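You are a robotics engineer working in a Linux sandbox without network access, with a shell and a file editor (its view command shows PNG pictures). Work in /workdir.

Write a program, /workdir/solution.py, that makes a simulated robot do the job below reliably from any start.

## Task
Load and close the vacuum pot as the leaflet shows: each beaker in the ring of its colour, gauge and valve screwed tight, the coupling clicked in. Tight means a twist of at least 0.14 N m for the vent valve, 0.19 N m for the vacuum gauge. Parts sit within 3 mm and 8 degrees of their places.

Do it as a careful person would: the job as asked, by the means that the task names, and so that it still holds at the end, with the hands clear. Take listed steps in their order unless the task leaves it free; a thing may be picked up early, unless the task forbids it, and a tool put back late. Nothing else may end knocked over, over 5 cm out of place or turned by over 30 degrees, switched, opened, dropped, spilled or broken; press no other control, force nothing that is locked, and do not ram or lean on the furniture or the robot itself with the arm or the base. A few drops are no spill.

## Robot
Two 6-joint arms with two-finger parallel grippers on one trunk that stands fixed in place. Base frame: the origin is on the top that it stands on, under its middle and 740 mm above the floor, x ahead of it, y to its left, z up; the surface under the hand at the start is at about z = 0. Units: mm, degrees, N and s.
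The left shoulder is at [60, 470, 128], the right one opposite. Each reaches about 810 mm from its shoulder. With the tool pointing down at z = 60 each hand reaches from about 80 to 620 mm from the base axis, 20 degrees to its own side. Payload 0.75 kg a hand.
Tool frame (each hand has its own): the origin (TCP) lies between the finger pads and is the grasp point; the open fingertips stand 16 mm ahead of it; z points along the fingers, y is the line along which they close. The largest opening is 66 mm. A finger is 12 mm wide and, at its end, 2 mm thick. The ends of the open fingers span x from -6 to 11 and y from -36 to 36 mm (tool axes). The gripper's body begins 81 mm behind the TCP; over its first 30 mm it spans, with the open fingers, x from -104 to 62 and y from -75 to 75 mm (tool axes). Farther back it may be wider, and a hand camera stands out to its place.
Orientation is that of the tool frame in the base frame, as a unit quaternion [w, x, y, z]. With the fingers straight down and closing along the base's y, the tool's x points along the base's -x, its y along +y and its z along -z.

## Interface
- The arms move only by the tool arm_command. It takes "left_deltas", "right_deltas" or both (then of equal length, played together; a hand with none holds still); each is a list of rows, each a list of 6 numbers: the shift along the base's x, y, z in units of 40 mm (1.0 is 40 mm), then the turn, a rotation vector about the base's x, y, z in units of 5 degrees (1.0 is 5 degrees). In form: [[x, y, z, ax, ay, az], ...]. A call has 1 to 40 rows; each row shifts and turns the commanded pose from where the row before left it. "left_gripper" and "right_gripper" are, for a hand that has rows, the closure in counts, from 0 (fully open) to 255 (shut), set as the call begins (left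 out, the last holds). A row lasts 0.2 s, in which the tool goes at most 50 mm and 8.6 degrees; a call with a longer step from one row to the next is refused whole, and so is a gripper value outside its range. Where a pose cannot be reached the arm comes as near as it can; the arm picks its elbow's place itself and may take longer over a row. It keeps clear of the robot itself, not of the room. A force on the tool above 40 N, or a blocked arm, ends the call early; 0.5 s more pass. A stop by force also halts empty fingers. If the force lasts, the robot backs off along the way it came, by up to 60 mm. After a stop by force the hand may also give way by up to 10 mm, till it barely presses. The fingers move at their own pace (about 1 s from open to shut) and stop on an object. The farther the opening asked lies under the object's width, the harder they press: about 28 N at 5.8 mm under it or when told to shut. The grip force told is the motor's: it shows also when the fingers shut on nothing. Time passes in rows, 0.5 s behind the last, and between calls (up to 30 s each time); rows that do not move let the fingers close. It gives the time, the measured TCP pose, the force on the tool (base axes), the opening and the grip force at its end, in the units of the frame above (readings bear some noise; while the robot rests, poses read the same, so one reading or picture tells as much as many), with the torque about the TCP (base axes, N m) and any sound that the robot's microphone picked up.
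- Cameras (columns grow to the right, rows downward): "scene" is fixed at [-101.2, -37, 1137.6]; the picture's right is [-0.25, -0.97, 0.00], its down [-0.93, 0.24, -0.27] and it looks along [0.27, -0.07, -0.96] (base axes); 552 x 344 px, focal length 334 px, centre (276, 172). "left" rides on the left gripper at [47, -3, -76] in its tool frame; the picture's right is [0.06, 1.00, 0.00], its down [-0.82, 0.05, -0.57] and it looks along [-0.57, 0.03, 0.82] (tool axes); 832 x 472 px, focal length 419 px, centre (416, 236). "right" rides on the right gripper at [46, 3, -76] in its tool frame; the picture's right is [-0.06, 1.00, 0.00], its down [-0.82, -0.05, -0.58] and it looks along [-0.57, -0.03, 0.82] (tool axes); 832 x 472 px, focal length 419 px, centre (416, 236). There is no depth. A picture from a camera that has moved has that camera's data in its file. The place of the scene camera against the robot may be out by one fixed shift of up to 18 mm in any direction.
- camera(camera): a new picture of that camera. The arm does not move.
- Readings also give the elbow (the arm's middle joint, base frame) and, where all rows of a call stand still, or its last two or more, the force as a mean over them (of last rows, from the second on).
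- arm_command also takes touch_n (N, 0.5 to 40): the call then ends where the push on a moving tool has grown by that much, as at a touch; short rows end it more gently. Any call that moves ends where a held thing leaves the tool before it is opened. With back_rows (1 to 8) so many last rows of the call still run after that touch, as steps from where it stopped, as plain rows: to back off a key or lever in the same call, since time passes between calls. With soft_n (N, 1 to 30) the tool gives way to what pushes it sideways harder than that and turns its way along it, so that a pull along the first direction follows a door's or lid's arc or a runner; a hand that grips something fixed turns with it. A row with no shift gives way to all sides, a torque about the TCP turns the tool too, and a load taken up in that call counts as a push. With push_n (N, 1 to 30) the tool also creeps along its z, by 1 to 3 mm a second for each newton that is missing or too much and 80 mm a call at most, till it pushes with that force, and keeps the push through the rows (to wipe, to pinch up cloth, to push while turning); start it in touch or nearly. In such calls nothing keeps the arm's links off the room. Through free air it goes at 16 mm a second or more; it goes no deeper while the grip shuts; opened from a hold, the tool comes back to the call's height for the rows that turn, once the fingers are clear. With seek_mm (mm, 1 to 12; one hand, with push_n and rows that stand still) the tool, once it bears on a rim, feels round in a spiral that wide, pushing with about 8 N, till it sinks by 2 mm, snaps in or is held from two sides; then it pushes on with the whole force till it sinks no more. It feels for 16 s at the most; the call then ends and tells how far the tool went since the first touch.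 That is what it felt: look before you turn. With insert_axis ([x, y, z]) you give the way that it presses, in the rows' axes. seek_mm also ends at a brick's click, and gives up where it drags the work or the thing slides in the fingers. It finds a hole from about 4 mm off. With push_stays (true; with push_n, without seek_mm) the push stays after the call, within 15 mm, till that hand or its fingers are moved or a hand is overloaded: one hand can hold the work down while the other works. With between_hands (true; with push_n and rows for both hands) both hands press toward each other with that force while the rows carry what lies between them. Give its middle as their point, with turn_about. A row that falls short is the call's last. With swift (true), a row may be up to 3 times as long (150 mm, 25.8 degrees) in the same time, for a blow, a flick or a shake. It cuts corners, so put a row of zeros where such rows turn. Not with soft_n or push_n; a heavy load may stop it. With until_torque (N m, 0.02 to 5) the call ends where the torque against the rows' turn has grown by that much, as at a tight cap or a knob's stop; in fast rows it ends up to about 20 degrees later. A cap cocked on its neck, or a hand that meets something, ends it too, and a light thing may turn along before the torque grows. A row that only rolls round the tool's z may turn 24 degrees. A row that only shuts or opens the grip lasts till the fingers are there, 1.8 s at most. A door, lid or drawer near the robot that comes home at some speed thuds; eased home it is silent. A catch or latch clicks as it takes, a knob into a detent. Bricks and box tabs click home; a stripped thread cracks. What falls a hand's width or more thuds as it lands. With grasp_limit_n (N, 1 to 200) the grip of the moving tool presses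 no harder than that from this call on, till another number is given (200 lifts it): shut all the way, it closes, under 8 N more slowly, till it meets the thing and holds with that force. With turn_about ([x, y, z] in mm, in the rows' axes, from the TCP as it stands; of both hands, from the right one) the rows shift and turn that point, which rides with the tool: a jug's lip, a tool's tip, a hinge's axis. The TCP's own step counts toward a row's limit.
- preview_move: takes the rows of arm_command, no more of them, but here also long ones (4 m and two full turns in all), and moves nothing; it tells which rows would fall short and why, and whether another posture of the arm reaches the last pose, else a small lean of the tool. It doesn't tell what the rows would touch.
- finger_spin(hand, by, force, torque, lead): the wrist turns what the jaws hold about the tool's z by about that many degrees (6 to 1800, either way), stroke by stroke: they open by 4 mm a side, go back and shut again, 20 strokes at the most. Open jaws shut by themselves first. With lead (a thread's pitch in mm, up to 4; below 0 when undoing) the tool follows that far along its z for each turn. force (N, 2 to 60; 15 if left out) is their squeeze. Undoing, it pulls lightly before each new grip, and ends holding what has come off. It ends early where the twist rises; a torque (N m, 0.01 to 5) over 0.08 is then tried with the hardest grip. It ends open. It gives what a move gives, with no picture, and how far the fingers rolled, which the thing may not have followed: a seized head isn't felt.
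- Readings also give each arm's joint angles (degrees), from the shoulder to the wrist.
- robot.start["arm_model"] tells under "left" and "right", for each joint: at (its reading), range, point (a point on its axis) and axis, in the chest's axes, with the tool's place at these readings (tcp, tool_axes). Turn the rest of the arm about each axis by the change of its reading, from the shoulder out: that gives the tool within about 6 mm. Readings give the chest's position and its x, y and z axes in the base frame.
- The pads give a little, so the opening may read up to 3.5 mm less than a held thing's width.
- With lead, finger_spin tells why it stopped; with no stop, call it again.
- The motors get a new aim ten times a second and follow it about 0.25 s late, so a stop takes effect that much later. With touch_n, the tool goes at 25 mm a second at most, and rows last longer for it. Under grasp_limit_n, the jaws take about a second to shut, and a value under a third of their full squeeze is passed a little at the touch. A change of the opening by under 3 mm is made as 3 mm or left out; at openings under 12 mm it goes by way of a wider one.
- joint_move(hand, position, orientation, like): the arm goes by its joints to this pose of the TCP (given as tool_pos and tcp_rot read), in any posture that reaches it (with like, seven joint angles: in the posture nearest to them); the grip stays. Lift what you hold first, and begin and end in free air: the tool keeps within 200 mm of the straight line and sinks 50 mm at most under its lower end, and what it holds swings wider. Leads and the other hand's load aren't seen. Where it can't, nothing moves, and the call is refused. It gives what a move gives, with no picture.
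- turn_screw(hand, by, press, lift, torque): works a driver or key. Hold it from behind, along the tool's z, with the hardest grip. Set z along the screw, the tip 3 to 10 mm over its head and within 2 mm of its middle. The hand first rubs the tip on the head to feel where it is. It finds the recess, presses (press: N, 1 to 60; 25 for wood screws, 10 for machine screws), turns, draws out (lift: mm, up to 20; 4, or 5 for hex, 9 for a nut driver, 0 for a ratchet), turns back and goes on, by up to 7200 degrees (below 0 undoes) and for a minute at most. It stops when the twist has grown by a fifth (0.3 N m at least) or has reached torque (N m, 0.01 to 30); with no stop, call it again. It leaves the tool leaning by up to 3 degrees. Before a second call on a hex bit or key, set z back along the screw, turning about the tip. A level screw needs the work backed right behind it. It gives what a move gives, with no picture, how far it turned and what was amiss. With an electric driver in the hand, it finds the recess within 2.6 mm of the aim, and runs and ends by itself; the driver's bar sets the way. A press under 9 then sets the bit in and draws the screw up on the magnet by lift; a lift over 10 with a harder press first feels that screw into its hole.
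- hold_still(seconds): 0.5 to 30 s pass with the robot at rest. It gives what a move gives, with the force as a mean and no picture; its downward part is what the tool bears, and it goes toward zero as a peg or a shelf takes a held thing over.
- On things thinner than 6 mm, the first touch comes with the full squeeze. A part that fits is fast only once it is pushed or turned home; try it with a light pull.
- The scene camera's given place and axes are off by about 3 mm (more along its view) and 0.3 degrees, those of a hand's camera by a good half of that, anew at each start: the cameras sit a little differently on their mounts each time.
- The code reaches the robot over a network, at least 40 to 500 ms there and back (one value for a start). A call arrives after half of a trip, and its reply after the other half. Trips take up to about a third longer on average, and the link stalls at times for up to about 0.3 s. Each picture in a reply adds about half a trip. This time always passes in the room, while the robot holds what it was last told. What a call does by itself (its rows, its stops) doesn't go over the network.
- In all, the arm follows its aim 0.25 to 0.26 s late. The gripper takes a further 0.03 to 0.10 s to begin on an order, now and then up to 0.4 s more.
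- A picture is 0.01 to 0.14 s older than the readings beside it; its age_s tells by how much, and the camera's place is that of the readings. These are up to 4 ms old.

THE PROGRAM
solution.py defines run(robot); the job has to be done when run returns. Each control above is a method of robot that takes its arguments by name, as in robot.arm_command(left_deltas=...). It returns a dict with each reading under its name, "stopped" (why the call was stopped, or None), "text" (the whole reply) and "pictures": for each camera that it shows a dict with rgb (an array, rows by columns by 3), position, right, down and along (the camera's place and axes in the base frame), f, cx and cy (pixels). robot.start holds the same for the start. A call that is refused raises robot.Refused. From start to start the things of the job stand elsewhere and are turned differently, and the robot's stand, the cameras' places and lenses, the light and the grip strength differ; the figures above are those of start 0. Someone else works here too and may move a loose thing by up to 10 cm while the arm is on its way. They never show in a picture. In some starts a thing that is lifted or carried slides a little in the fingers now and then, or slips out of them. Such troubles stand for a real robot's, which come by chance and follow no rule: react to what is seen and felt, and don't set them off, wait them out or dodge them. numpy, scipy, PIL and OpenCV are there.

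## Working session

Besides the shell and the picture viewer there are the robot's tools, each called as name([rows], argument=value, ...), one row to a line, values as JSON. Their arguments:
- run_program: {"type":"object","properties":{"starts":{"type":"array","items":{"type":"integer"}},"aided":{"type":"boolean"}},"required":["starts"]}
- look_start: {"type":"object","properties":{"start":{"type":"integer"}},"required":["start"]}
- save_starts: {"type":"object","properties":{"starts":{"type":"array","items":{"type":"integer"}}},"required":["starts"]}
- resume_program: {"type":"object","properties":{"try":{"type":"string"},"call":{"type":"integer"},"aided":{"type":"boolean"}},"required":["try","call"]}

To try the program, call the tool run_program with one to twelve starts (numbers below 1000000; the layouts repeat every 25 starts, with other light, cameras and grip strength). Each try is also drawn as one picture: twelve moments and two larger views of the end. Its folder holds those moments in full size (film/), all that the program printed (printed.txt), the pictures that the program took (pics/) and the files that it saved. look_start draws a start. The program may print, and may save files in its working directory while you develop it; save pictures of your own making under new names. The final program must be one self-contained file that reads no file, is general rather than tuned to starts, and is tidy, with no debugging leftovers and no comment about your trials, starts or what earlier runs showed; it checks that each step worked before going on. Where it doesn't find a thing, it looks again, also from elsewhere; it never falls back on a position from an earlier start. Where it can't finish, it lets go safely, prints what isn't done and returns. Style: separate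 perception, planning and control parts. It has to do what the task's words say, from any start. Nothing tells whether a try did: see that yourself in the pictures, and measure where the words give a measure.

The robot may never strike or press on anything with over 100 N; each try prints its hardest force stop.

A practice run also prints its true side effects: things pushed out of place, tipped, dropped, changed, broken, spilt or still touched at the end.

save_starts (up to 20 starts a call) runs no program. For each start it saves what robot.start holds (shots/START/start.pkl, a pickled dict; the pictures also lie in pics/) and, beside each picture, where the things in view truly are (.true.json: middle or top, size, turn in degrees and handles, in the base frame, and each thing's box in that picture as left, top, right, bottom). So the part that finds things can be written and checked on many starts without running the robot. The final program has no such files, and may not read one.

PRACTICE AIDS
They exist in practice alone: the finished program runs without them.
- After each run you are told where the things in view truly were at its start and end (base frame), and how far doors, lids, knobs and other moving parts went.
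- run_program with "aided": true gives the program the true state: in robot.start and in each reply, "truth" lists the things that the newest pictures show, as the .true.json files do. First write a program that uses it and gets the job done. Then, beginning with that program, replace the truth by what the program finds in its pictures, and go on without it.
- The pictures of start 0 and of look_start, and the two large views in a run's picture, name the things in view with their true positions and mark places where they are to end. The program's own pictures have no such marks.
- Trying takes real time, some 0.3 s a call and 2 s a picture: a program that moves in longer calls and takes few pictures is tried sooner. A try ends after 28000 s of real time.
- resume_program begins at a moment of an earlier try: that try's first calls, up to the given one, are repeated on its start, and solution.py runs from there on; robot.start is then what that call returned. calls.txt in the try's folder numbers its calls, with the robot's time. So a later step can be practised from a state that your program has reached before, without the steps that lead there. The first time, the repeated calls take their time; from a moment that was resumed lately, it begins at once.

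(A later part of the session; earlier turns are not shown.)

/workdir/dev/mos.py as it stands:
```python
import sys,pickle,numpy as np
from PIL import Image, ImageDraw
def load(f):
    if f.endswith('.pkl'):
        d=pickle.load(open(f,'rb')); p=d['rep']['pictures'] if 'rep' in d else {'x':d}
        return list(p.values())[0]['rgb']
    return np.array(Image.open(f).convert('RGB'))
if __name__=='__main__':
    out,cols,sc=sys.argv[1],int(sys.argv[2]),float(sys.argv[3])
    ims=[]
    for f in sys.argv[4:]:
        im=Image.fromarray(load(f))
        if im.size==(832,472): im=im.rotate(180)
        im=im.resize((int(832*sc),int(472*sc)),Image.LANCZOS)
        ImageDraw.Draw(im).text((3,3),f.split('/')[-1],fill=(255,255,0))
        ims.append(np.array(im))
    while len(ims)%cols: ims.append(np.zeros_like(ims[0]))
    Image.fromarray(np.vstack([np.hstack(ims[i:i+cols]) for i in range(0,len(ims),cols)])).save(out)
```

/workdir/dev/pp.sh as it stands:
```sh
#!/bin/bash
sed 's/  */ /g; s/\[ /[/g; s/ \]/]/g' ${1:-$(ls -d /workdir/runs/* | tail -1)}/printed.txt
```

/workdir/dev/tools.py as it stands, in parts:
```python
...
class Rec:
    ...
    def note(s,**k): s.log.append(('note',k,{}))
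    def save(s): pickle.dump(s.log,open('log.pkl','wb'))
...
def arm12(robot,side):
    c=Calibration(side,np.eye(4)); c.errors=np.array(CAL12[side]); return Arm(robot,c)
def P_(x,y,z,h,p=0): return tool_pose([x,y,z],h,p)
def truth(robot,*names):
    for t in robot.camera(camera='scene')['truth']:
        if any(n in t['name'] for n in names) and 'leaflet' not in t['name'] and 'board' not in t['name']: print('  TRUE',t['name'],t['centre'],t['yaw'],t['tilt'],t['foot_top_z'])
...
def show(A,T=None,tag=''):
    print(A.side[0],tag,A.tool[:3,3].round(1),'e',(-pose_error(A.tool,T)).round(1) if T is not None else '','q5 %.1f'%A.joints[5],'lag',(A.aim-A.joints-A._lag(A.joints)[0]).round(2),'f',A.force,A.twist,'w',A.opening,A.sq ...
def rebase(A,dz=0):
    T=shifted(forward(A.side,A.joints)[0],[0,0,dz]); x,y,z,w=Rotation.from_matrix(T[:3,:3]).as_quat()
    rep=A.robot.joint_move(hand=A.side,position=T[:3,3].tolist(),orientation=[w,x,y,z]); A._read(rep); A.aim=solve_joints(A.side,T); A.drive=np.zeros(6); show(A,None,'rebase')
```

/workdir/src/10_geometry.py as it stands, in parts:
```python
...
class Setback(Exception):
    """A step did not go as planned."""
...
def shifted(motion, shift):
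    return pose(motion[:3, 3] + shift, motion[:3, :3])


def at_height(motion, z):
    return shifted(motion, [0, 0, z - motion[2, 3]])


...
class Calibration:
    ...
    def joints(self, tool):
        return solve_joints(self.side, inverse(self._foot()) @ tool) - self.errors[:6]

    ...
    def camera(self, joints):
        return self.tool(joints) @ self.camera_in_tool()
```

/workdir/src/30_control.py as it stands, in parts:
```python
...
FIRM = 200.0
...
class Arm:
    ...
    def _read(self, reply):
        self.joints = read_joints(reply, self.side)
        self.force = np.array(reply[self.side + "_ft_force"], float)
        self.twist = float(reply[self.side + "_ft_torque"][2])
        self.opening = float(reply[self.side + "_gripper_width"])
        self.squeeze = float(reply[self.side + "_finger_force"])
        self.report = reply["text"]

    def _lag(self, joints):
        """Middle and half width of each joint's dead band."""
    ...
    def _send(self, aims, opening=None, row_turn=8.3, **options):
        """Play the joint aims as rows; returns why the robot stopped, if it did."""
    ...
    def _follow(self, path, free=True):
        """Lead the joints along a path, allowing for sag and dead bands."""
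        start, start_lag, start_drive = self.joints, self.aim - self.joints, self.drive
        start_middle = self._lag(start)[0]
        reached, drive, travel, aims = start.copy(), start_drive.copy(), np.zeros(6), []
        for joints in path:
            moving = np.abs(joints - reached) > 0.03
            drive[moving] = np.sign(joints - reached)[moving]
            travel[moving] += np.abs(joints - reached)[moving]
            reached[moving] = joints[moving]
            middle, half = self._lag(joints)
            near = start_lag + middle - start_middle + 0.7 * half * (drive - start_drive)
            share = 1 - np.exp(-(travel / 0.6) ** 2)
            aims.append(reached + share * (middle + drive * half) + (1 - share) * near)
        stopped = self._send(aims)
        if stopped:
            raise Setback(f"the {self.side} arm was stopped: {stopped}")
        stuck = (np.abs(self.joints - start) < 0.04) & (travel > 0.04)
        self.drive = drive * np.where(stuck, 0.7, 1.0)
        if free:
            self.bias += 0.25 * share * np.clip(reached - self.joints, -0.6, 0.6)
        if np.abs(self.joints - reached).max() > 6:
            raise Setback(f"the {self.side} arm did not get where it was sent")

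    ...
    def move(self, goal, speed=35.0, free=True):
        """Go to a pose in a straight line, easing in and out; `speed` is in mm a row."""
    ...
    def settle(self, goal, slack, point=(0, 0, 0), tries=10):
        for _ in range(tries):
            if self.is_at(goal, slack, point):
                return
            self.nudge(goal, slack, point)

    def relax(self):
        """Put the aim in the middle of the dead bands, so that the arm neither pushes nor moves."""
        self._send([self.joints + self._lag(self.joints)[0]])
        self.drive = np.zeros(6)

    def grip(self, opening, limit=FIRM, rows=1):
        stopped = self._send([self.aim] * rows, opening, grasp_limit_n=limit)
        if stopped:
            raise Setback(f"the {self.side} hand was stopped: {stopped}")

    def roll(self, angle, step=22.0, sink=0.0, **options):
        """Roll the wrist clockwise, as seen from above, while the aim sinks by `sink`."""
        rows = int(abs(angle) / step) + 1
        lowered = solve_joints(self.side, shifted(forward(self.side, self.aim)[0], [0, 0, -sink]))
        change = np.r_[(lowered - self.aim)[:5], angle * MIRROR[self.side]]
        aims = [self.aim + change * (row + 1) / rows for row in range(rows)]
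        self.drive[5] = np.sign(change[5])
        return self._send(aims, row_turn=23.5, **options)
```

resume_program(try="013_start12", call=290, aided=true)

```text
start 12: the program ran to its end; ended at 514 s after 83 calls; force stops 0; side effects: vp gauge is still touched; picture: runs/017_start12/film.png
truly, at the start (base frame, mm): vacuum pot middle [180.0, -20.0, 37.0], turned -90.0 degrees; beaker carrier middle [72.0, 187.0, 37.0], turned -90.0 degrees; red resin beaker middle [236.0, -311.0, 34.0], turned -90.0 degrees; red resin beaker middle [236.0, -239.0, 34.0], turned -90.0 degrees; grey resin beaker middle [164.0, -239.0, 34.0], turned -90.0 degrees; white resin beaker middle [164.0, -311.0, 34.0], turned -90.0 degrees; sealing ring middle [200.0, -275.0, 14.0], turned -90.0 degrees; acrylic lid middle [210.0, 305.0, 30.0], turned -90.0 degrees; vacuum gauge middle [35.0, -265.0, 36.0], turned -90.0 degrees; vent valve middle [35.0, -190.0, 36.0], turned -90.0 degrees; hose coupling middle [35.0, -340.0, 37.0], turned -90.0 degrees; beaker board middle [150.0, -275.0, 13.0], turned -90.0 degrees; vacuum lid board middle [150.0, 255.0, 4.0], turned -90.0 degrees
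truly, at the end (base frame, mm): vacuum pot middle [180.0, -20.0, 37.0], turned -90.0 degrees; beaker carrier middle [180.0, -20.0, 37.0], turned -90.0 degrees; red resin beaker middle [151.0, -52.0, 38.0], turned -180.0 degrees; red resin beaker middle [210.0, 11.0, 38.0], turned -89.0 degrees; grey resin beaker middle [211.0, -50.0, 38.0], turned 92.0 degrees; white resin beaker middle [149.0, 11.0, 38.0], turned 0.0 degrees; sealing ring middle [180.0, -21.0, 75.0], turned -87.0 degrees; acrylic lid middle [181.0, -20.0, 90.0], turned -121.0 degrees; vacuum gauge middle [181.0, -20.0, 123.0], turned 14.0 degrees; vent valve middle [35.0, -191.0, 36.0], turned -90.0 degrees; hose coupling middle [35.0, -341.0, 37.0], turned -90.0 degrees; vacuum lid board middle [150.0, 255.0, 4.0], turned -90.0 degrees; vacuum pot leaflet middle [430.0, -40.0, 133.0], turned -89.0 degrees; beaker board middle [150.0, -276.0, 13.0], turned -90.0 degrees
36  0.24] f [ -5.3 -14.9  -4.3] 0.01 w 56.4 0.0 477.6 
r shut [180.6 -20.  142.7] e [-0.   0.   1.7  0.4  0.2  0.1] q5 -150.3 lag [-0.02  1.01 -0.42  0.16  0.27  0.22] f [-2.3 -5.9  0.4] -0.03 w 45.2 5.6 479.9 
r press [180.7 -19.8 142.2] e [ 0.1  0.2  1.2  0.5  0.2 -0. ] q5 -150.3 lag [ 0.02  1.1   0.6   0.07 -0.48  0.2 ] f [ 2.3  3.8 10.2] -0.02 w 45.6 6.7 480.9 
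r roll [181.1 -20.6 138.2] e [  0.5  -0.6  -2.8   0.1   0.3 -99. ] q5 -51.3 lag [ 0.02  0.93  0.13  0.26 -0.12  1.2 ] f [-1.4 -4.8  2.1] 0.12 w 45.7 7.4 482.6 
r roll [179.6 -20.  136.6] e [ -1.    0.   -4.4   0.6  -0.2 161.2] q5 48.6 lag [-0.06  0.81  0.09 -0.03 -0.02  1.3 ] f [-0.1  2.2  4.4] 0.12 w 45.4 6.7 484.4 
r roll [180.1 -19.7 135.3] e [-0.5  0.3 -5.7  0.6  0.2 61.5] q5 148.2 lag [ 0.01  0.83 -0.04 -0.09  0.29  1.7 ] f [-2.2 -4.9 -0.6] 0.23 w 45.6 7.5 486.1 
  TRUE acrylic lid [180.0, -19.0, 90.0] -106.0 0 [68.0, 112.0]
  TRUE vacuum gauge [180.0, -19.0, 123.0] 29.0 0 [102.0, 144.0]
r back [181.  -19.7 139. ] e [ 0.4  0.3 -0.7  0.3  0.2  0. ] q5 -150.3 lag [-0.01  0.03 -0.51  0.01  0.44  0.46] f [-2.8 -8.4 -6.1] 0.01 w 56.3 0.0 493.7 
r shut [179.9 -19.7 140.2] e [-0.7  0.3  0.5  0.2  0.3 -0.4] q5 -149.8 lag [-0.09  0.03 -0.29 -0.08  0.09 -0.05] f [-3.3 -7.6 -1.9] -0.03 w 45.2 8.3 496.1 
r press [180.2 -19.5 138.9] e [-0.4  0.5 -0.8  0.3  0.2 -0.4] q5 -149.8 lag [-0.1   0.81  0.51 -0.   -0.33 -0.02] f [-1.9 -0.9  5.6] -0.02 w 45.4 6.3 497.6 
r roll [180.6 -19.4 136. ] e [  0.    0.6  -3.8   0.3   0.3 -99.3] q5 -50.8 lag [-0.13  0.76  0.03  0.18  0.29  0.97] f [-0.1  0.5  1.6] 0.14 w 45.6 6.3 499.3 
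r roll [180.2 -19.7 135.1] e [ -0.4   0.3  -4.7   0.3  -0.4 160.7] q5 49.1 lag [-0.11  0.75 -0.04  0.03  0.27  1.06] f [-1.9 -5.4  0.8] 0.23 w 45.6 6.1 501.2 
r roll [180.6 -19.8 134.8] e [ 0.   0.2 -5.   0.4  0.1 60.7] q5 149.0 lag [-0.01  0.78 -0.01 -0.08  0.24  1.18] f [-2.3 -7.8 -0.2] 0.15 w 45.7 7.1 503.0 
  TRUE acrylic lid [180.0, -20.0, 90.0] -121.0 0 [68.0, 112.0]
  TRUE vacuum gauge [180.0, -20.0, 123.0] 14.0 0 [102.0, 144.0]
r back [180.9 -20.7 135.5] e [ 0.3 -0.7 -3.   0.1  0.3 -0. ] q5 -150.3 lag [ 0.03  0.01 -0.84  0.07  0.61  0.24] f [-2.  -6.3 -6.3] 0.03 w 55.4 0.1 510.0 
r shut [180.2 -20.2 136.4] e [-0.4 -0.2 -2.1  0.2  0.3  0.1] q5 -150.3 lag [-0.03  0.04 -0.74 -0.02  0.57  0.27] f [-2.2 -7.1 -1.3] -0.02 w 45.4 5.2 512.6 
r press [180.5 -19.8 135.9] e [-0.1  0.2 -2.6  0.3  0.2 -0.4] q5 -149.8 lag [-0.04  0.82  0.41  0.07 -0.26 -0.24] f [1.5 5.2 9.4] 0.02 w 45.6 5.9 513.5
```

```bash
cd /workdir && dev/pp.sh | cut -c1-200 | head -75
```

```text
r rebase [179.4 -22.1 183.5] e q5 0.0 lag [-0.01 0.93 -0.49 -0.03 0.15 0.05] f [-5. -15.8 -7.9] -0.02 w 44.7 33.8 384.8 
r [181. -20. 157.2] e [0.4 0. 1.2 0. 0.1 -0.1] q5 -150.1 lag [-0.06 -0.56 -0.13 0.08 0.22 -0.17] f [-1.5 -5.1 -7.3] -0.01 w 44.7 32.7 396.1 
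 TRUE vacuum gauge [180.0, -21.0, 140.0] 45.0 1 [119.0, 162.0]
r d [181. -19.8 151.3] e [0.4 0.2 0.3 -0.7 0.2 0.3] q5 -150.4 lag [-0.1 0.99 -0.16 0.14 0.2 -0.09] f [-4. -11.7 -3.6] -0.06 w 44.7 33.0 397.4 
r d [181.1 -19.5 149.4] e [0.5 0.5 2.4 -1. 0.3 0.3] q5 -150.4 lag [-0.1 1.2 -0.08 0.16 0.17 -0.09] f [-4.2 -12.9 -1.1] -0.03 w 44.7 33.0 398.5 
r d [181.7 -19.2 147.1] e [1.1 0.8 3.1 -1.3 0.2 0.3] q5 -150.4 lag [-0.09 1.31 0.07 0.27 0.09 -0.09] f [-4.5 -15.8 -0.7] 0.02 w 44.7 33.3 399.4 
 TRUE acrylic lid [181.0, -20.0, 90.0] -90.0 0 [68.0, 112.0]
 TRUE vacuum gauge [181.0, -20.0, 130.0] 45.0 0 [109.0, 151.0]
r weak [181.7 -19.1 147.2] e [1.1 0.9 3.2 -1.3 0.4 0.3] q5 -150.5 lag [-0.03 1.27 0.15 0.13 0.02 0.] f [-1.8 -6.6 4.3] 0.0 w 45.2 9.1 401.1 
r roll [181.9 -19.9 146.3] e [1.3 0.1 2.3 -1.6 -1.1 -98.9] q5 -51.3 lag [0.01 1.14 0.2 0.14 -0.27 0.81] f [-0.7 0.3 6.9] 0.02 w 45.4 6.9 402.9 
r roll [181.1 -19.3 144.6] e [0.5 0.7 0.6 0.5 2.5 161.1] q5 48.7 lag [-0.03 0.95 0.25 -0.02 -0.24 0.79] f [0.6 0. 6.4] 0.03 w 45.4 7.3 404.6 
r roll [181.2 -18.8 144.] e [0.6 1.2 -0. -1.1 1.4 61.] q5 148.8 lag [-0.04 0.95 0.29 -0.01 -0.13 0.72] f [1.8 6.2 6.4] 0.02 w 45.4 6.3 406.4 
 TRUE acrylic lid [181.0, -20.0, 90.0] -90.0 0 [68.0, 112.0]
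 TRUE vacuum gauge [181.0, -20.0, 129.0] 108.0 0 [108.0, 150.0]
r back [181.1 -19.9 146.] e [0.5 0.1 -0. 0.1 0.1 -0.1] q5 -150.1 lag [0.04 -0.98 0.44 -0.02 -0.19 0.19] f [4.9 16.9 2.5] 0.02 w 56.4 0.1 413.7 
r shut [181. -20. 145.8] e [0.4 0. -0.2 0.3 0.1 -0.1] q5 -150.1 lag [0.03 -0.79 0.12 -0.03 0.19 0.19] f [4.5 15.2 2.1] 0.05 w 45.1 4.8 416.1 
r press [181. -20. 145.7] e [0.4 0. -0.3 0.4 -0. -0.1] q5 -150.1 lag [-0.01 0.7 0.56 0.04 -0.4 0.18] f [1.4 6.6 8.3] 0.01 w 45.1 5.6 417.0 
r roll [181.3 -19.6 144.6] e [0.7 0.4 -1.4 0.5 0.4 -99.3] q5 -50.9 lag [0.01 0.68 0.4 0.06 -0.08 0.98] f [1.3 3.5 7.8] 0.09 w 45.1 5.0 418.8 
r roll [181.5 -19.6 144.3] e [0.9 0.4 -1.7 -0. -0.8 160.5] q5 49.3 lag [0.03 0.69 0.41 0.09 -0.09 0.77] f [1.3 2.9 7.4] 0.02 w 45.1 5.7 420.5 
r roll [181.3 -19.9 143.7] e [0.7 0.1 -2.3 0.4 -0.3 60.6] q5 149.2 lag [0.02 0.72 0.4 0.07 -0.15 0.89] f [1.8 2.8 5.9] 0.03 w 45.1 5.8 422.2 
 TRUE acrylic lid [181.0, -20.0, 90.0] -90.0 0 [68.0, 112.0]
 TRUE vacuum gauge [181.0, -20.0, 127.0] 169.0 0 [106.0, 148.0]
r back [181.2 -19.8 143.6] e [0.6 0.2 -1.2 0.6 -0.1 0.1] q5 -150.3 lag [-0.01 0.04 -0.1 -0.01 0.15 -0.48] f [0.4 -1. -3.3] 0.01 w 56.1 0.0 428.7 
r shut [181.1 -19.9 143.8] e [0.5 0.1 -0.9 0.6 -0.1 0.5] q5 -150.7 lag [-0.02 0.09 -0.13 -0.01 0.14 -0.1] f [1.6 5.7 0.9] 0.0 w 45.2 7.3 431.1 
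r press [181.3 -19.4 142.8] e [0.7 0.6 -1.9 0.8 -0.2 0.5] q5 -150.7 lag [-0.05 0.84 0.52 0.07 -0.26 -0.11] f [3.3 7.3 10.6] 0.04 w 45.6 7.8 432.1 
r roll [181.6 -19.6 141.7] e [1. 0.4 -3.1 0.8 0.4 -98.6] q5 -51.5 lag [-0.06 0.79 0.4 0.19 -0.18 0.72] f [1.8 4.5 10.2] 0.07 w 45.4 7.8 433.8 
r roll [181.1 -19.6 141.2] e [0.5 0.4 -3.6 -0.1 -1.1 161.5] q5 48.4 lag [-0.05 0.81 0.35 0.03 -0.16 0.82] f [2. 6.5 10.5] 0.04 w 45.6 7.7 435.5 
r roll [181.2 -19.5 140.2] e [0.6 0.5 -4.5 0.6 -0.6 61.4] q5 148.4 lag [-0.05 0.8 0.33 0.04 -0.06 0.8] f [2.5 8.3 10.1] 0.05 w 45.4 7.3 437.3 
 TRUE acrylic lid [181.0, -20.0, 90.0] -90.0 0 [68.0, 112.0]
 TRUE vacuum gauge [181.0, -20.0, 126.0] -130.0 0 [105.0, 147.0]
r back [180.4 -19.7 144.6] e [-0.2 0.3 1.1 0.4 0.1 0.1] q5 -150.3 lag [0. 0.97 -0.46 0.14 0.34 0.3] f [-4.1 -15.4 -4.9] 0.01 w 56.4 0.0 444.7 
r shut [180.9 -19.7 144.7] e [0.3 0.3 1.2 0.3 0.1 0.1] q5 -150.3 lag [0.04 0.95 -0.4 0.19 0.31 0.31] f [-1.7 -4.1 2.1] 0.0 w 45.1 7.2 447.1 
r press [181.5 -19.2 142.] e [0.9 0.8 -1.5 0.6 0.1 -0.] q5 -150.3 lag [0.12 1.05 0.19 0.12 0.18 0.29] f [2.9 8. 9.9] -0.01 w 45.2 7.4 448.0 
r roll [181.4 -19.5 141.5] e [0.8 0.5 -2. 0.4 0.5 -99.4] q5 -50.9 lag [0.1 1.03 0.14 0.17 0.12 0.91] f [0.6 1.3 5.9] 0.03 w 45.1 6.6 449.8 
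r roll [181.1 -19.5 141.1] e [0.5 0.5 -2.4 0.3 -0.7 160.7] q5 49.0 lag [0.08 0.99 0.19 0.13 0.07 0.98] f [1.9 6. 9.] 0.07 w 45.1 6.8 451.6 
r roll [181.2 -19.3 140.5] e [0.6 0.7 -3. 0.6 -0.3 60.5] q5 149.2 lag [0.09 1.05 0.15 0.11 0.2 0.81] f [-0.6 -4.7 2.] 0.1 w 45.1 6.8 453.3 
 TRUE acrylic lid [181.0, -20.0, 90.0] -90.0 0 [68.0, 112.0]
 TRUE vacuum gauge [181.0, -20.0, 124.0] -67.0 0 [103.0, 145.0]
r back [180.7 -19.7 141.2] e [0.1 0.3 -1.1 0.7 0.2 -0.8] q5 -149.5 lag [0.01 -0.65 -0.16 0.2 0.8 0.25] f [5. 16.1 1.4] 0.05 w 55.9 0.1 461.7 
r shut [178.8 -22.2 141.5] e [-1.8 -2.2 -0.7 0.1 0.7 -0.9] q5 -149.4 lag [-0.02 -0.6 -0.18 -0.09 0. 0.18] f [1. 6.2 0.2] 0.08 w 45.2 6.8 464.0 
r press [179. -22. 140.5] e [-1.6 -2. -1.7 0.2 0.5 -0.9] q5 -149.4 lag [-0.04 0.85 0.44 0.01 -0.42 0.18] f [1.3 4. 8.6] -0.02 w 45.4 7.0 464.9 
r roll [179.2 -17.7 139.9] e [-1.4 2.3 -2.3 0.8 1.2 -100.1] q5 -50.0 lag [-0.18 0.8 0.42 0.06 0.76 0.76] f [2.1 9.5 5.] 0.07 w 45.4 6.9 466.7 
r roll [182.6 -20. 138.3] e [2. 0. -4. 0.3 -1.3 159.5] q5 50.0 lag [0.21 0.79 0.19 0.26 0.7 0.77] f [2.4 0.2 1.3] 0.02 w 45.4 6.3 468.5 
r roll [180. -20.7 137.5] e [-0.6 -0.7 -4.8 0.7 -0.1 60.4] q5 149.3 lag [-0.02 0.83 0.13 0.15 0.38 1.47] f [-1. -2.6 0.5] 0.22 w 45.7 8.0 470.2 
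 TRUE acrylic lid [180.0, -21.0, 90.0] -92.0 0 [68.0, 112.0]
 TRUE vacuum gauge [180.0, -21.0, 123.0] 49.0 0 [102.0, 144.0]
r back [180.2 -20.2 142.5] e [-0.4 -0.2 1.5 0.4 0.3 0.] q5 -150.3 lag [0.01 1.07 -0.56 -0.01 0.36 0.24] f [-5.3 -14.9 -4.3] 0.01 w 56.4 0.0 477.6 
r shut [180.6 -20. 142.7] e [-0. 0. 1.7 0.4 0.2 0.1] q5 -150.3 lag [-0.02 1.01 -0.42 0.16 0.27 0.22] f [-2.3 -5.9 0.4] -0.03 w 45.2 5.6 479.9 
r press [180.7 -19.8 142.2] e [0.1 0.2 1.2 0.5 0.2 -0.] q5 -150.3 lag [0.02 1.1 0.6 0.07 -0.48 0.2] f [2.3 3.8 10.2] -0.02 w 45.6 6.7 480.9 
r roll [181.1 -20.6 138.2] e [0.5 -0.6 -2.8 0.1 0.3 -99.] q5 -51.3 lag [0.02 0.93 0.13 0.26 -0.12 1.2] f [-1.4 -4.8 2.1] 0.12 w 45.7 7.4 482.6 
r roll [179.6 -20. 136.6] e [-1. 0. -4.4 0.6 -0.2 161.2] q5 48.6 lag [-0.06 0.81 0.09 -0.03 -0.02 1.3] f [-0.1 2.2 4.4] 0.12 w 45.4 6.7 484.4 
r roll [180.1 -19.7 135.3] e [-0.5 0.3 -5.7 0.6 0.2 61.5] q5 148.2 lag [0.01 0.83 -0.04 -0.09 0.29 1.7] f [-2.2 -4.9 -0.6] 0.23 w 45.6 7.5 486.1 
 TRUE acrylic lid [180.0, -19.0, 90.0] -106.0 0 [68.0, 112.0]
 TRUE vacuum gauge [180.0, -19.0, 123.0] 29.0 0 [102.0, 144.0]
r back [181. -19.7 139.] e [0.4 0.3 -0.7 0.3 0.2 0.] q5 -150.3 lag [-0.01 0.03 -0.51 0.01 0.44 0.46] f [-2.8 -8.4 -6.1] 0.01 w 56.3 0.0 493.7 
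r shut [179.9 -19.7 140.2] e [-0.7 0.3 0.5 0.2 0.3 -0.4] q5 -149.8 lag [-0.09 0.03 -0.29 -0.08 0.09 -0.05] f [-3.3 -7.6 -1.9] -0.03 w 45.2 8.3 496.1 
r press [180.2 -19.5 138.9] e [-0.4 0.5 -0.8 0.3 0.2 -0.4] q5 -149.8 lag [-0.1 0.81 0.51 -0. -0.33 -0.02] f [-1.9 -0.9 5.6] -0.02 w 45.4 6.3 497.6 
r roll [180.6 -19.4 136.] e [0. 0.6 -3.8 0.3 0.3 -99.3] q5 -50.8 lag [-0.13 0.76 0.03 0.18 0.29 0.97] f [-0.1 0.5 1.6] 0.14 w 45.6 6.3 499.3 
r roll [180.2 -19.7 135.1] e [-0.4 0.3 -4.7 0.3 -0.4 160.7] q5 49.1 lag [-0.11 0.75 -0.04 0.03 0.27 1.06] f [-1.9 -5.4 0.8] 0.23 w 45.6 6.1 501.2 
r roll [180.6 -19.8 134.8] e [0. 0.2 -5. 0.4 0.1 60.7] q5 149.0 lag [-0.01 0.78 -0.01 -0.08 0.24 1.18] f [-2.3 -7.8 -0.2] 0.15 w 45.7 7.1 503.0 
 TRUE acrylic lid [180.0, -20.0, 90.0] -121.0 0 [68.0, 112.0]
 TRUE vacuum gauge [180.0, -20.0, 123.0] 14.0 0 [102.0, 144.0]
r back [180.9 -20.7 135.5] e [0.3 -0.7 -3. 0.1 0.3 -0.] q5 -150.3 lag [0.03 0.01 -0.84 0.07 0.61 0.24] f [-2. -6.3 -6.3] 0.03 w 55.4 0.1 510.0 
r shut [180.2 -20.2 136.4] e [-0.4 -0.2 -2.1 0.2 0.3 0.1] q5 -150.3 lag [-0.03 0.04 -0.74 -0.02 0.57 0.27] f [-2.2 -7.1 -1.3] -0.02 w 45.4 5.2 512.6 
r press [180.5 -19.8 135.9] e [-0.1 0.2 -2.6 0.3 0.2 -0.4] q5 -149.8 lag [-0.04 0.82 0.41 0.07 -0.26 -0.24] f [1.5 5.2 9.4] 0.02 w 45.6 5.9 513.5 
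```

```bash
cd /workdir
python3 - <<'E'
s=open('/workdir/src/30_control.py').read()
a=s.index("    def relax(self)"); b=s.index("    def roll(self")
s=s[:a]+'''    def grip(self, opening, limit=FIRM, rows=1):
        """Set the fingers. The aim goes to the middle of the dead bands, where the arm neither pushes nor moves."""
        stopped = self._send([self.joints + self._lag(self.joints)[0]] * rows, opening, grasp_limit_n=limit)
        self.drive = np.zeros(6)
        if stopped:
            raise Setback(f"the {self.side} hand was stopped: {stopped}")

'''+s[b:]
s=s.replace("self.bias += 0.25 * share * np.clip(reached - self.joints, -0.6, 0.6)","self.bias[1:3] += (0.15 * share * np.clip(reached - self.joints, -0.6, 0.6))[1:3]")
open('/workdir/src/30_control.py','w').write(s)
E
cat > dev/e12.py <<'E'
def run(robot):
    robot=Rec(robot); L=arm12(robot,'left'); R=arm12(robot,'right')
    def both(n): robot.note(target=n); robot.camera(camera='left'); robot.camera(camera='right')
    try:
        R._send([R.aim]*2,58); rebase(R,15)
        T=P_(180,-21,139,75); R.move(T); R.settle(T,(.7,2.5,1,8)); R.grip(0,FIRM,3); R.move(shifted(R.tool,[0,0,-3]),free=False); show(R,T)
        for i in range(14):
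            R.roll(.7); show(R,None,'tight')
            if R.twist>.4: break
        truth(robot,'gauge','lid'); R.grip(60); R.move(P_(180,-21,200,75)); truth(robot,'gauge','lid')
        R.grip(44); R.move(P_(35,-191,200,95)); T=P_(35,-191,75,95); R.move(T); R.settle(T,(.8,3,1,5)); robot.note(target='valve0'); robot.camera(camera='right'); T=at_height(T,53); R.move(T,10); R.settle(T,(.5,1.5,.7,5)); show(R,T)
        R.grip(0,FIRM,3); show(R,T); robot.camera(camera='right'); R.move(at_height(T,75),6); show(R,at_height(T,75)); R.move(at_height(T,200)); truth(robot,'valve'); robot.camera(camera='right')
        L.move(P_(170,220,130,-87,45)); tip=(0,0,38)
        T=P_(182.1,39,200,76+150); R.move(T); T=at_height(T,158); R.move(T); R.settle(T,(.5,2,.8,5),tip); show(R,T); truth(robot,'valve','lid'); both('valve')
        for z in (153,149,145):
            T=at_height(T,z); R.move(T,free=False); show(R,T,'  d')
        truth(robot,'valve','lid'); both('valve')
    finally: robot.save()
E
cat src/10_geometry.py src/30_control.py dev/tools.py dev/e12.py > solution.py; grep -n " 470\.. s" runs/017_start12/calls.txt
```

```text
346:346 470.2 s arm_command
347:347 470.5 s camera
```

resume_program(try="017_start12", call=346, aided=true)

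```text
start 12: the program ran to its end; ended at 524 s after 42 calls; force stops 0; side effects: vp valve is still touched; picture: runs/018_start12/film.png
truly, at the start (base frame, mm): vacuum pot middle [180.0, -20.0, 37.0], turned -90.0 degrees; beaker carrier middle [72.0, 187.0, 37.0], turned -90.0 degrees; red resin beaker middle [236.0, -311.0, 34.0], turned -90.0 degrees; red resin beaker middle [236.0, -239.0, 34.0], turned -90.0 degrees; grey resin beaker middle [164.0, -239.0, 34.0], turned -90.0 degrees; white resin beaker middle [164.0, -311.0, 34.0], turned -90.0 degrees; sealing ring middle [200.0, -275.0, 14.0], turned -90.0 degrees; acrylic lid middle [210.0, 305.0, 30.0], turned -90.0 degrees; vacuum gauge middle [35.0, -265.0, 36.0], turned -90.0 degrees; vent valve middle [35.0, -190.0, 36.0], turned -90.0 degrees; hose coupling middle [35.0, -340.0, 37.0], turned -90.0 degrees; beaker board middle [150.0, -275.0, 13.0], turned -90.0 degrees; vacuum lid board middle [150.0, 255.0, 4.0], turned -90.0 degrees
truly, at the end (base frame, mm): vacuum pot middle [180.0, -20.0, 37.0], turned -90.0 degrees; beaker carrier middle [180.0, -20.0, 37.0], turned -90.0 degrees; red resin beaker middle [151.0, -52.0, 38.0], turned -180.0 degrees; red resin beaker middle [210.0, 11.0, 38.0], turned -89.0 degrees; grey resin beaker middle [211.0, -50.0, 38.0], turned 92.0 degrees; white resin beaker middle [149.0, 11.0, 38.0], turned 0.0 degrees; sealing ring middle [180.0, -21.0, 75.0], turned -85.0 degrees; acrylic lid middle [180.0, -21.0, 90.0], turned -92.0 degrees; vacuum gauge middle [180.0, -21.0, 123.0], turned 46.0 degrees; vent valve middle [181.0, 38.0, 133.0], turned 39.0 degrees; hose coupling middle [35.0, -341.0, 37.0], turned -90.0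 degrees; vacuum lid board middle [150.0, 255.0, 4.0], turned -90.0 degrees; vacuum pot leaflet middle [430.0, -40.0, 133.0], turned -89.0 degrees; beaker board middle [150.0, -276.0, 13.0], turned -90.0 degrees
 -21.7 137.2] e [-0.  -0.7 -1.8 -0.5  0.   0.5] q5 -0.5 lag [-0.02  0.84  0.72 -0.01 -0.68 -0.01] f [ 2.9  9.7 13.7] 0.02 w 44.5 33.0 483.1 
r tight [179.9 -21.8 137.2] e  q5 -0.4 lag [-0.02  0.9   0.62 -0.02 -0.56  0.63] f [ 2.6  9.2 13. ] 0.09 w 44.5 33.2 484.0 
r tight [179.9 -21.8 137.3] e  q5 -0.4 lag [-0.01  0.91  0.63 -0.04 -0.57  1.28] f [ 0.3 -1.8  5.4] 0.36 w 44.5 32.7 484.9 
r tight [179.9 -21.8 137.2] e  q5 -0.1 lag [-0.01  0.9   0.62 -0.04 -0.56  1.69] f [0.5 0.6 6.3] 0.4 w 44.5 33.1 485.9 
r tight [179.9 -21.8 137.2] e  q5 0.7 lag [-0.01  0.9   0.62 -0.03 -0.56  1.61] f [ 1.5 -0.2  5.8] 0.39 w 44.5 32.3 486.9 
r tight [179.9 -21.7 137.2] e  q5 1.2 lag [-0.02  0.92  0.59 -0.03 -0.51  1.84] f [ 0.4 -1.4  6.1] 0.4 w 44.5 32.8 487.8 
r tight [180.  -21.7 137.2] e  q5 2.3 lag [-0.02  0.92  0.59 -0.01 -0.5   1.37] f [ 0.3 -0.5  6. ] 0.42 w 44.5 33.2 488.8 
  TRUE acrylic lid [180.0, -21.0, 90.0] -92.0 0 [68.0, 112.0]
  TRUE vacuum gauge [180.0, -21.0, 123.0] 46.0 0 [102.0, 144.0]
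  TRUE acrylic lid [180.0, -21.0, 90.0] -92.0 0 [68.0, 112.0]
  TRUE vacuum gauge [180.0, -21.0, 123.0] 46.0 0 [102.0, 144.0]
r  [  35.1 -191.5   52.4] e [ 0.1 -0.5 -0.6  0.2 -0.1 -0. ] q5 -0.2 lag [-0.09 -0.64  0.18  0.33 -0.14  0.15] f [-0.1  4.7 -4.4] 0.06 w 44.5 0.2 503.3 
r  [  34.8 -191.5   52.4] e [-0.2 -0.5 -0.6  0.2 -0.  -0.2] q5 -0.2 lag [ 0.02  0.01  0.   -0.13 -0.01 -0.02] f [0.4 2.8 0.3] -0.02 w 24.5 32.6 504.7 
r  [  35.7 -192.3   74.4] e [ 0.7 -1.3 -0.6 -0.3 -0.2  0. ] q5 -0.4 lag [-0.06 -0.74 -0.54  0.14  0.09 -0.16] f [-1.3  0.  -8.4] 0.0 w 24.5 33.1 507.0 
  TRUE vent valve [35.0, -191.0, 183.0] -90.0 1 [162.0, 204.0]
r  [182.3  38.8 157. ] e [ 0.2 -0.2 -1.   0.1  0.   0.1] q5 -149.6 lag [ 0.13 -0.89  0.04  0.21  0.16  0.27] f [ 7.  24.5  4.1] 0.05 w 24.5 32.6 519.2 
  TRUE acrylic lid [180.0, -21.0, 90.0] -92.0 0 [68.0, 112.0]
  TRUE vent valve [181.0, 38.0, 140.0] 40.0 1 [119.0, 161.0]
r   d [182.9  39.  152.5] e [ 0.8 -0.  -0.5  0.1 -0.2  0.1] q5 -149.6 lag [0.16 0.65 0.01 0.1  0.24 0.41] f [ 2.6 10.8  5.3] 0.04 w 24.5 33.5 521.4 
r   d [182.5  38.5 149.8] e [ 0.4 -0.5  0.8 -0.  -0.1 -0.5] q5 -149.0 lag [ 0.21  0.75  0.24  0.46 -0.07 -0.  ] f [2.  2.4 4.2] 0.02 w 24.5 33.1 522.3 
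r   d [182.9  39.4 149.4] e [ 0.8  0.4  4.4  0.6 -0.3 -0. ] q5 -149.4 lag [ 0.21  1.4   0.47  0.63 -0.06 -0.23] f [ 5.1 15.5 15.8] 0.0 w 24.3 33.1 523.3 
  TRUE acrylic lid [180.0, -21.0, 90.0] -92.0 0 [68.0, 112.0]
  TRUE vent valve [181.0, 38.0, 133.0] 39.0 1 [111.0, 154.0]
```

```bash
cd /workdir && dev/pp.sh | cut -c1-200 | head -24; python3 dev/mos.py pics/v.png 2 1 $(ls $(ls -d runs/* | tail -1)/pics/*_{left,right}.png | sort | sed -n '1p;3,5p;6,7p')
```

```text
r rebase [179.2 -23. 144.3] e q5 150.8 lag [-0. 0.9 -0.47 -0.01 0.33 0.06] f [-4. -14.3 -6.4] -0.01 w 57.5 0.0 472.5 
r [180. -21.7 137.2] e [-0. -0.7 -1.8 -0.5 0. 0.5] q5 -0.5 lag [-0.02 0.84 0.72 -0.01 -0.68 -0.01] f [2.9 9.7 13.7] 0.02 w 44.5 33.0 483.1 
r tight [179.9 -21.8 137.2] e q5 -0.4 lag [-0.02 0.9 0.62 -0.02 -0.56 0.63] f [2.6 9.2 13.] 0.09 w 44.5 33.2 484.0 
r tight [179.9 -21.8 137.3] e q5 -0.4 lag [-0.01 0.91 0.63 -0.04 -0.57 1.28] f [0.3 -1.8 5.4] 0.36 w 44.5 32.7 484.9 
r tight [179.9 -21.8 137.2] e q5 -0.1 lag [-0.01 0.9 0.62 -0.04 -0.56 1.69] f [0.5 0.6 6.3] 0.4 w 44.5 33.1 485.9 
r tight [179.9 -21.8 137.2] e q5 0.7 lag [-0.01 0.9 0.62 -0.03 -0.56 1.61] f [1.5 -0.2 5.8] 0.39 w 44.5 32.3 486.9 
r tight [179.9 -21.7 137.2] e q5 1.2 lag [-0.02 0.92 0.59 -0.03 -0.51 1.84] f [0.4 -1.4 6.1] 0.4 w 44.5 32.8 487.8 
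r tight [180. -21.7 137.2] e q5 2.3 lag [-0.02 0.92 0.59 -0.01 -0.5 1.37] f [0.3 -0.5 6.] 0.42 w 44.5 33.2 488.8 
 TRUE acrylic lid [180.0, -21.0, 90.0] -92.0 0 [68.0, 112.0]
 TRUE vacuum gauge [180.0, -21.0, 123.0] 46.0 0 [102.0, 144.0]
 TRUE acrylic lid [180.0, -21.0, 90.0] -92.0 0 [68.0, 112.0]
 TRUE vacuum gauge [180.0, -21.0, 123.0] 46.0 0 [102.0, 144.0]
r [35.1 -191.5 52.4] e [0.1 -0.5 -0.6 0.2 -0.1 -0.] q5 -0.2 lag [-0.09 -0.64 0.18 0.33 -0.14 0.15] f [-0.1 4.7 -4.4] 0.06 w 44.5 0.2 503.3 
r [34.8 -191.5 52.4] e [-0.2 -0.5 -0.6 0.2 -0. -0.2] q5 -0.2 lag [0.02 0.01 0. -0.13 -0.01 -0.02] f [0.4 2.8 0.3] -0.02 w 24.5 32.6 504.7 
r [35.7 -192.3 74.4] e [0.7 -1.3 -0.6 -0.3 -0.2 0.] q5 -0.4 lag [-0.06 -0.74 -0.54 0.14 0.09 -0.16] f [-1.3 0. -8.4] 0.0 w 24.5 33.1 507.0 
 TRUE vent valve [35.0, -191.0, 183.0] -90.0 1 [162.0, 204.0]
r [182.3 38.8 157.] e [0.2 -0.2 -1. 0.1 0. 0.1] q5 -149.6 lag [0.13 -0.89 0.04 0.21 0.16 0.27] f [7. 24.5 4.1] 0.05 w 24.5 32.6 519.2 
 TRUE acrylic lid [180.0, -21.0, 90.0] -92.0 0 [68.0, 112.0]
 TRUE vent valve [181.0, 38.0, 140.0] 40.0 1 [119.0, 161.0]
r d [182.9 39. 152.5] e [0.8 -0. -0.5 0.1 -0.2 0.1] q5 -149.6 lag [0.16 0.65 0.01 0.1 0.24 0.41] f [2.6 10.8 5.3] 0.04 w 24.5 33.5 521.4 
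r d [182.5 38.5 149.8] e [0.4 -0.5 0.8 -0. -0.1 -0.5] q5 -149.0 lag [0.21 0.75 0.24 0.46 -0.07 -0.] f [2. 2.4 4.2] 0.02 w 24.5 33.1 522.3 
r d [182.9 39.4 149.4] e [0.8 0.4 4.4 0.6 -0.3 -0.] q5 -149.4 lag [0.21 1.4 0.47 0.63 -0.06 -0.23] f [5.1 15.5 15.8] 0.0 w 24.3 33.1 523.3 
 TRUE acrylic lid [180.0, -21.0, 90.0] -92.0 0 [68.0, 112.0]
 TRUE vent valve [181.0, 38.0, 133.0] 39.0 1 [111.0, 154.0]
```

View /workdir/pics/v.png

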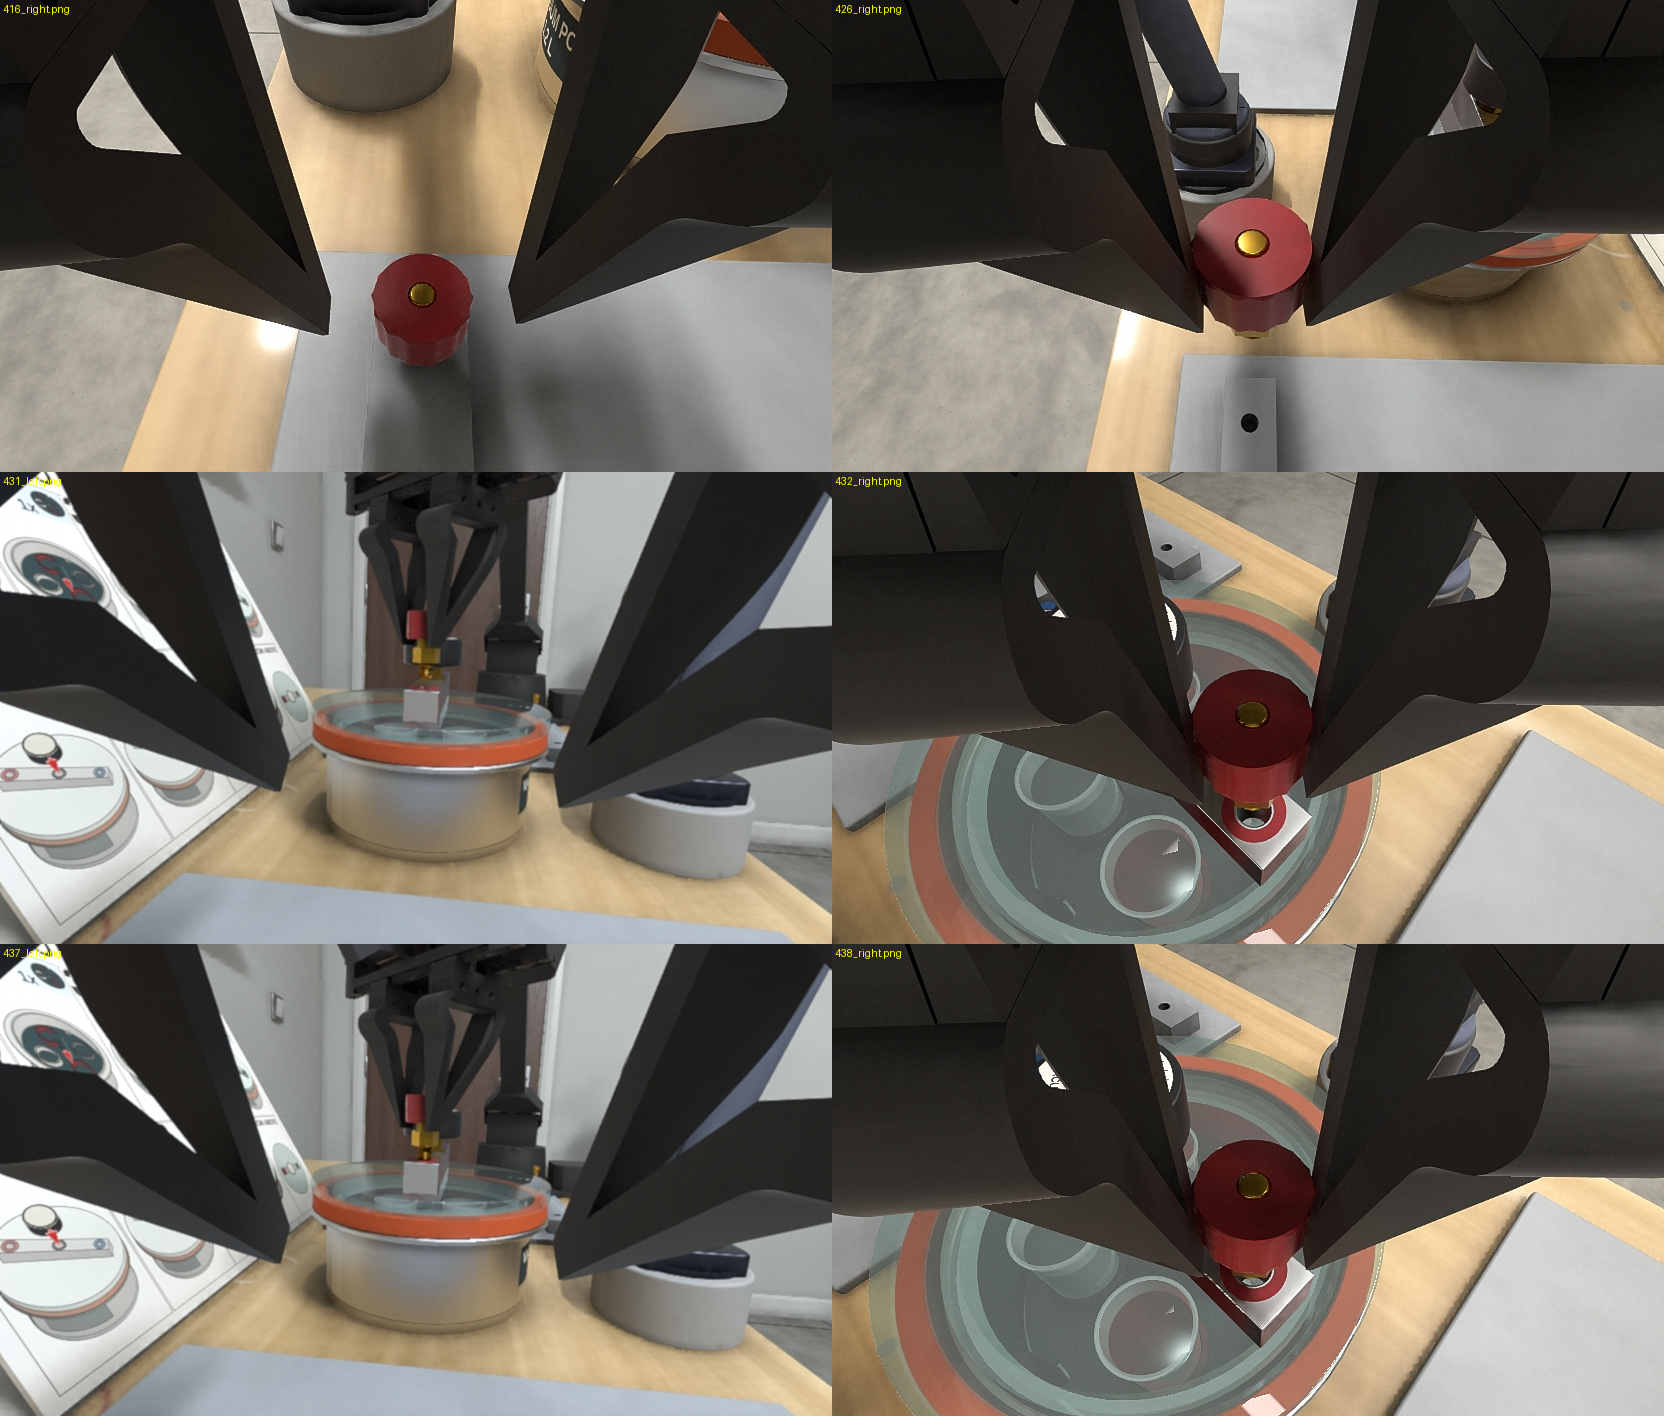

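```bash
cd /workdir
cat > dev/e13.py <<'E'
def run(robot):
    robot=Rec(robot); L=arm12(robot,'left'); R=arm12(robot,'right')
    def both(n): robot.note(target=n); robot.camera(camera='left'); robot.camera(camera='right')
    try:
        rep=robot.arm_command(right_deltas=[[0]*6]*2,push_n=4,seek_mm=3); R._read(rep); print(rep['stopped']); show(R); truth(robot,'valve','lid'); both('valve')
        rep=robot.arm_command(right_deltas=[[0,0,0,0,0,-2]]*3,until_torque=.02); R._read(rep); print(rep['stopped']); show(R)
        R._send([R.aim]*2,38); truth(robot,'valve','lid'); both('valve'); rebase(R,12); tot=30
        for k in range(6):
            T=P_(182,39,147.5-1.25*k,76+150); R.move(T); R.settle(T,(.6,2.5,1,8)); show(R,T,'back'); R.grip(0,11,3); R.move(shifted(R.tool,[0,0,-3]),free=False); show(R,T,'press')
            q=R.joints[5]; st=R.roll(300,sink=1.25,until_torque=.08); tot+=R.joints[5]-q; show(R,T,'roll %d'%tot); truth(robot,'valve','lid')
            if st: break
            R.grip(36)
        R.grip(0,FIRM,2); R.move(shifted(R.tool,[0,0,-3]),free=False); show(R,T,'press')
        for i in range(20):
            R.roll(.7); show(R,None,'tight')
            if R.twist>.4: break
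        truth(robot,'valve','lid'); R.grip(40); R.move(at_height(T,200)); both('valve')
    finally: robot.save()
E
cat src/10_geometry.py src/30_control.py dev/tools.py dev/e13.py > solution.py; grep -n " 52[23]\.. s" runs/018_start12/calls.txt
```

```text
384:384 522.3 s arm_command
385:385 523.3 s arm_command
386:386 523.5 s camera
387:387 523.9 s camera
```

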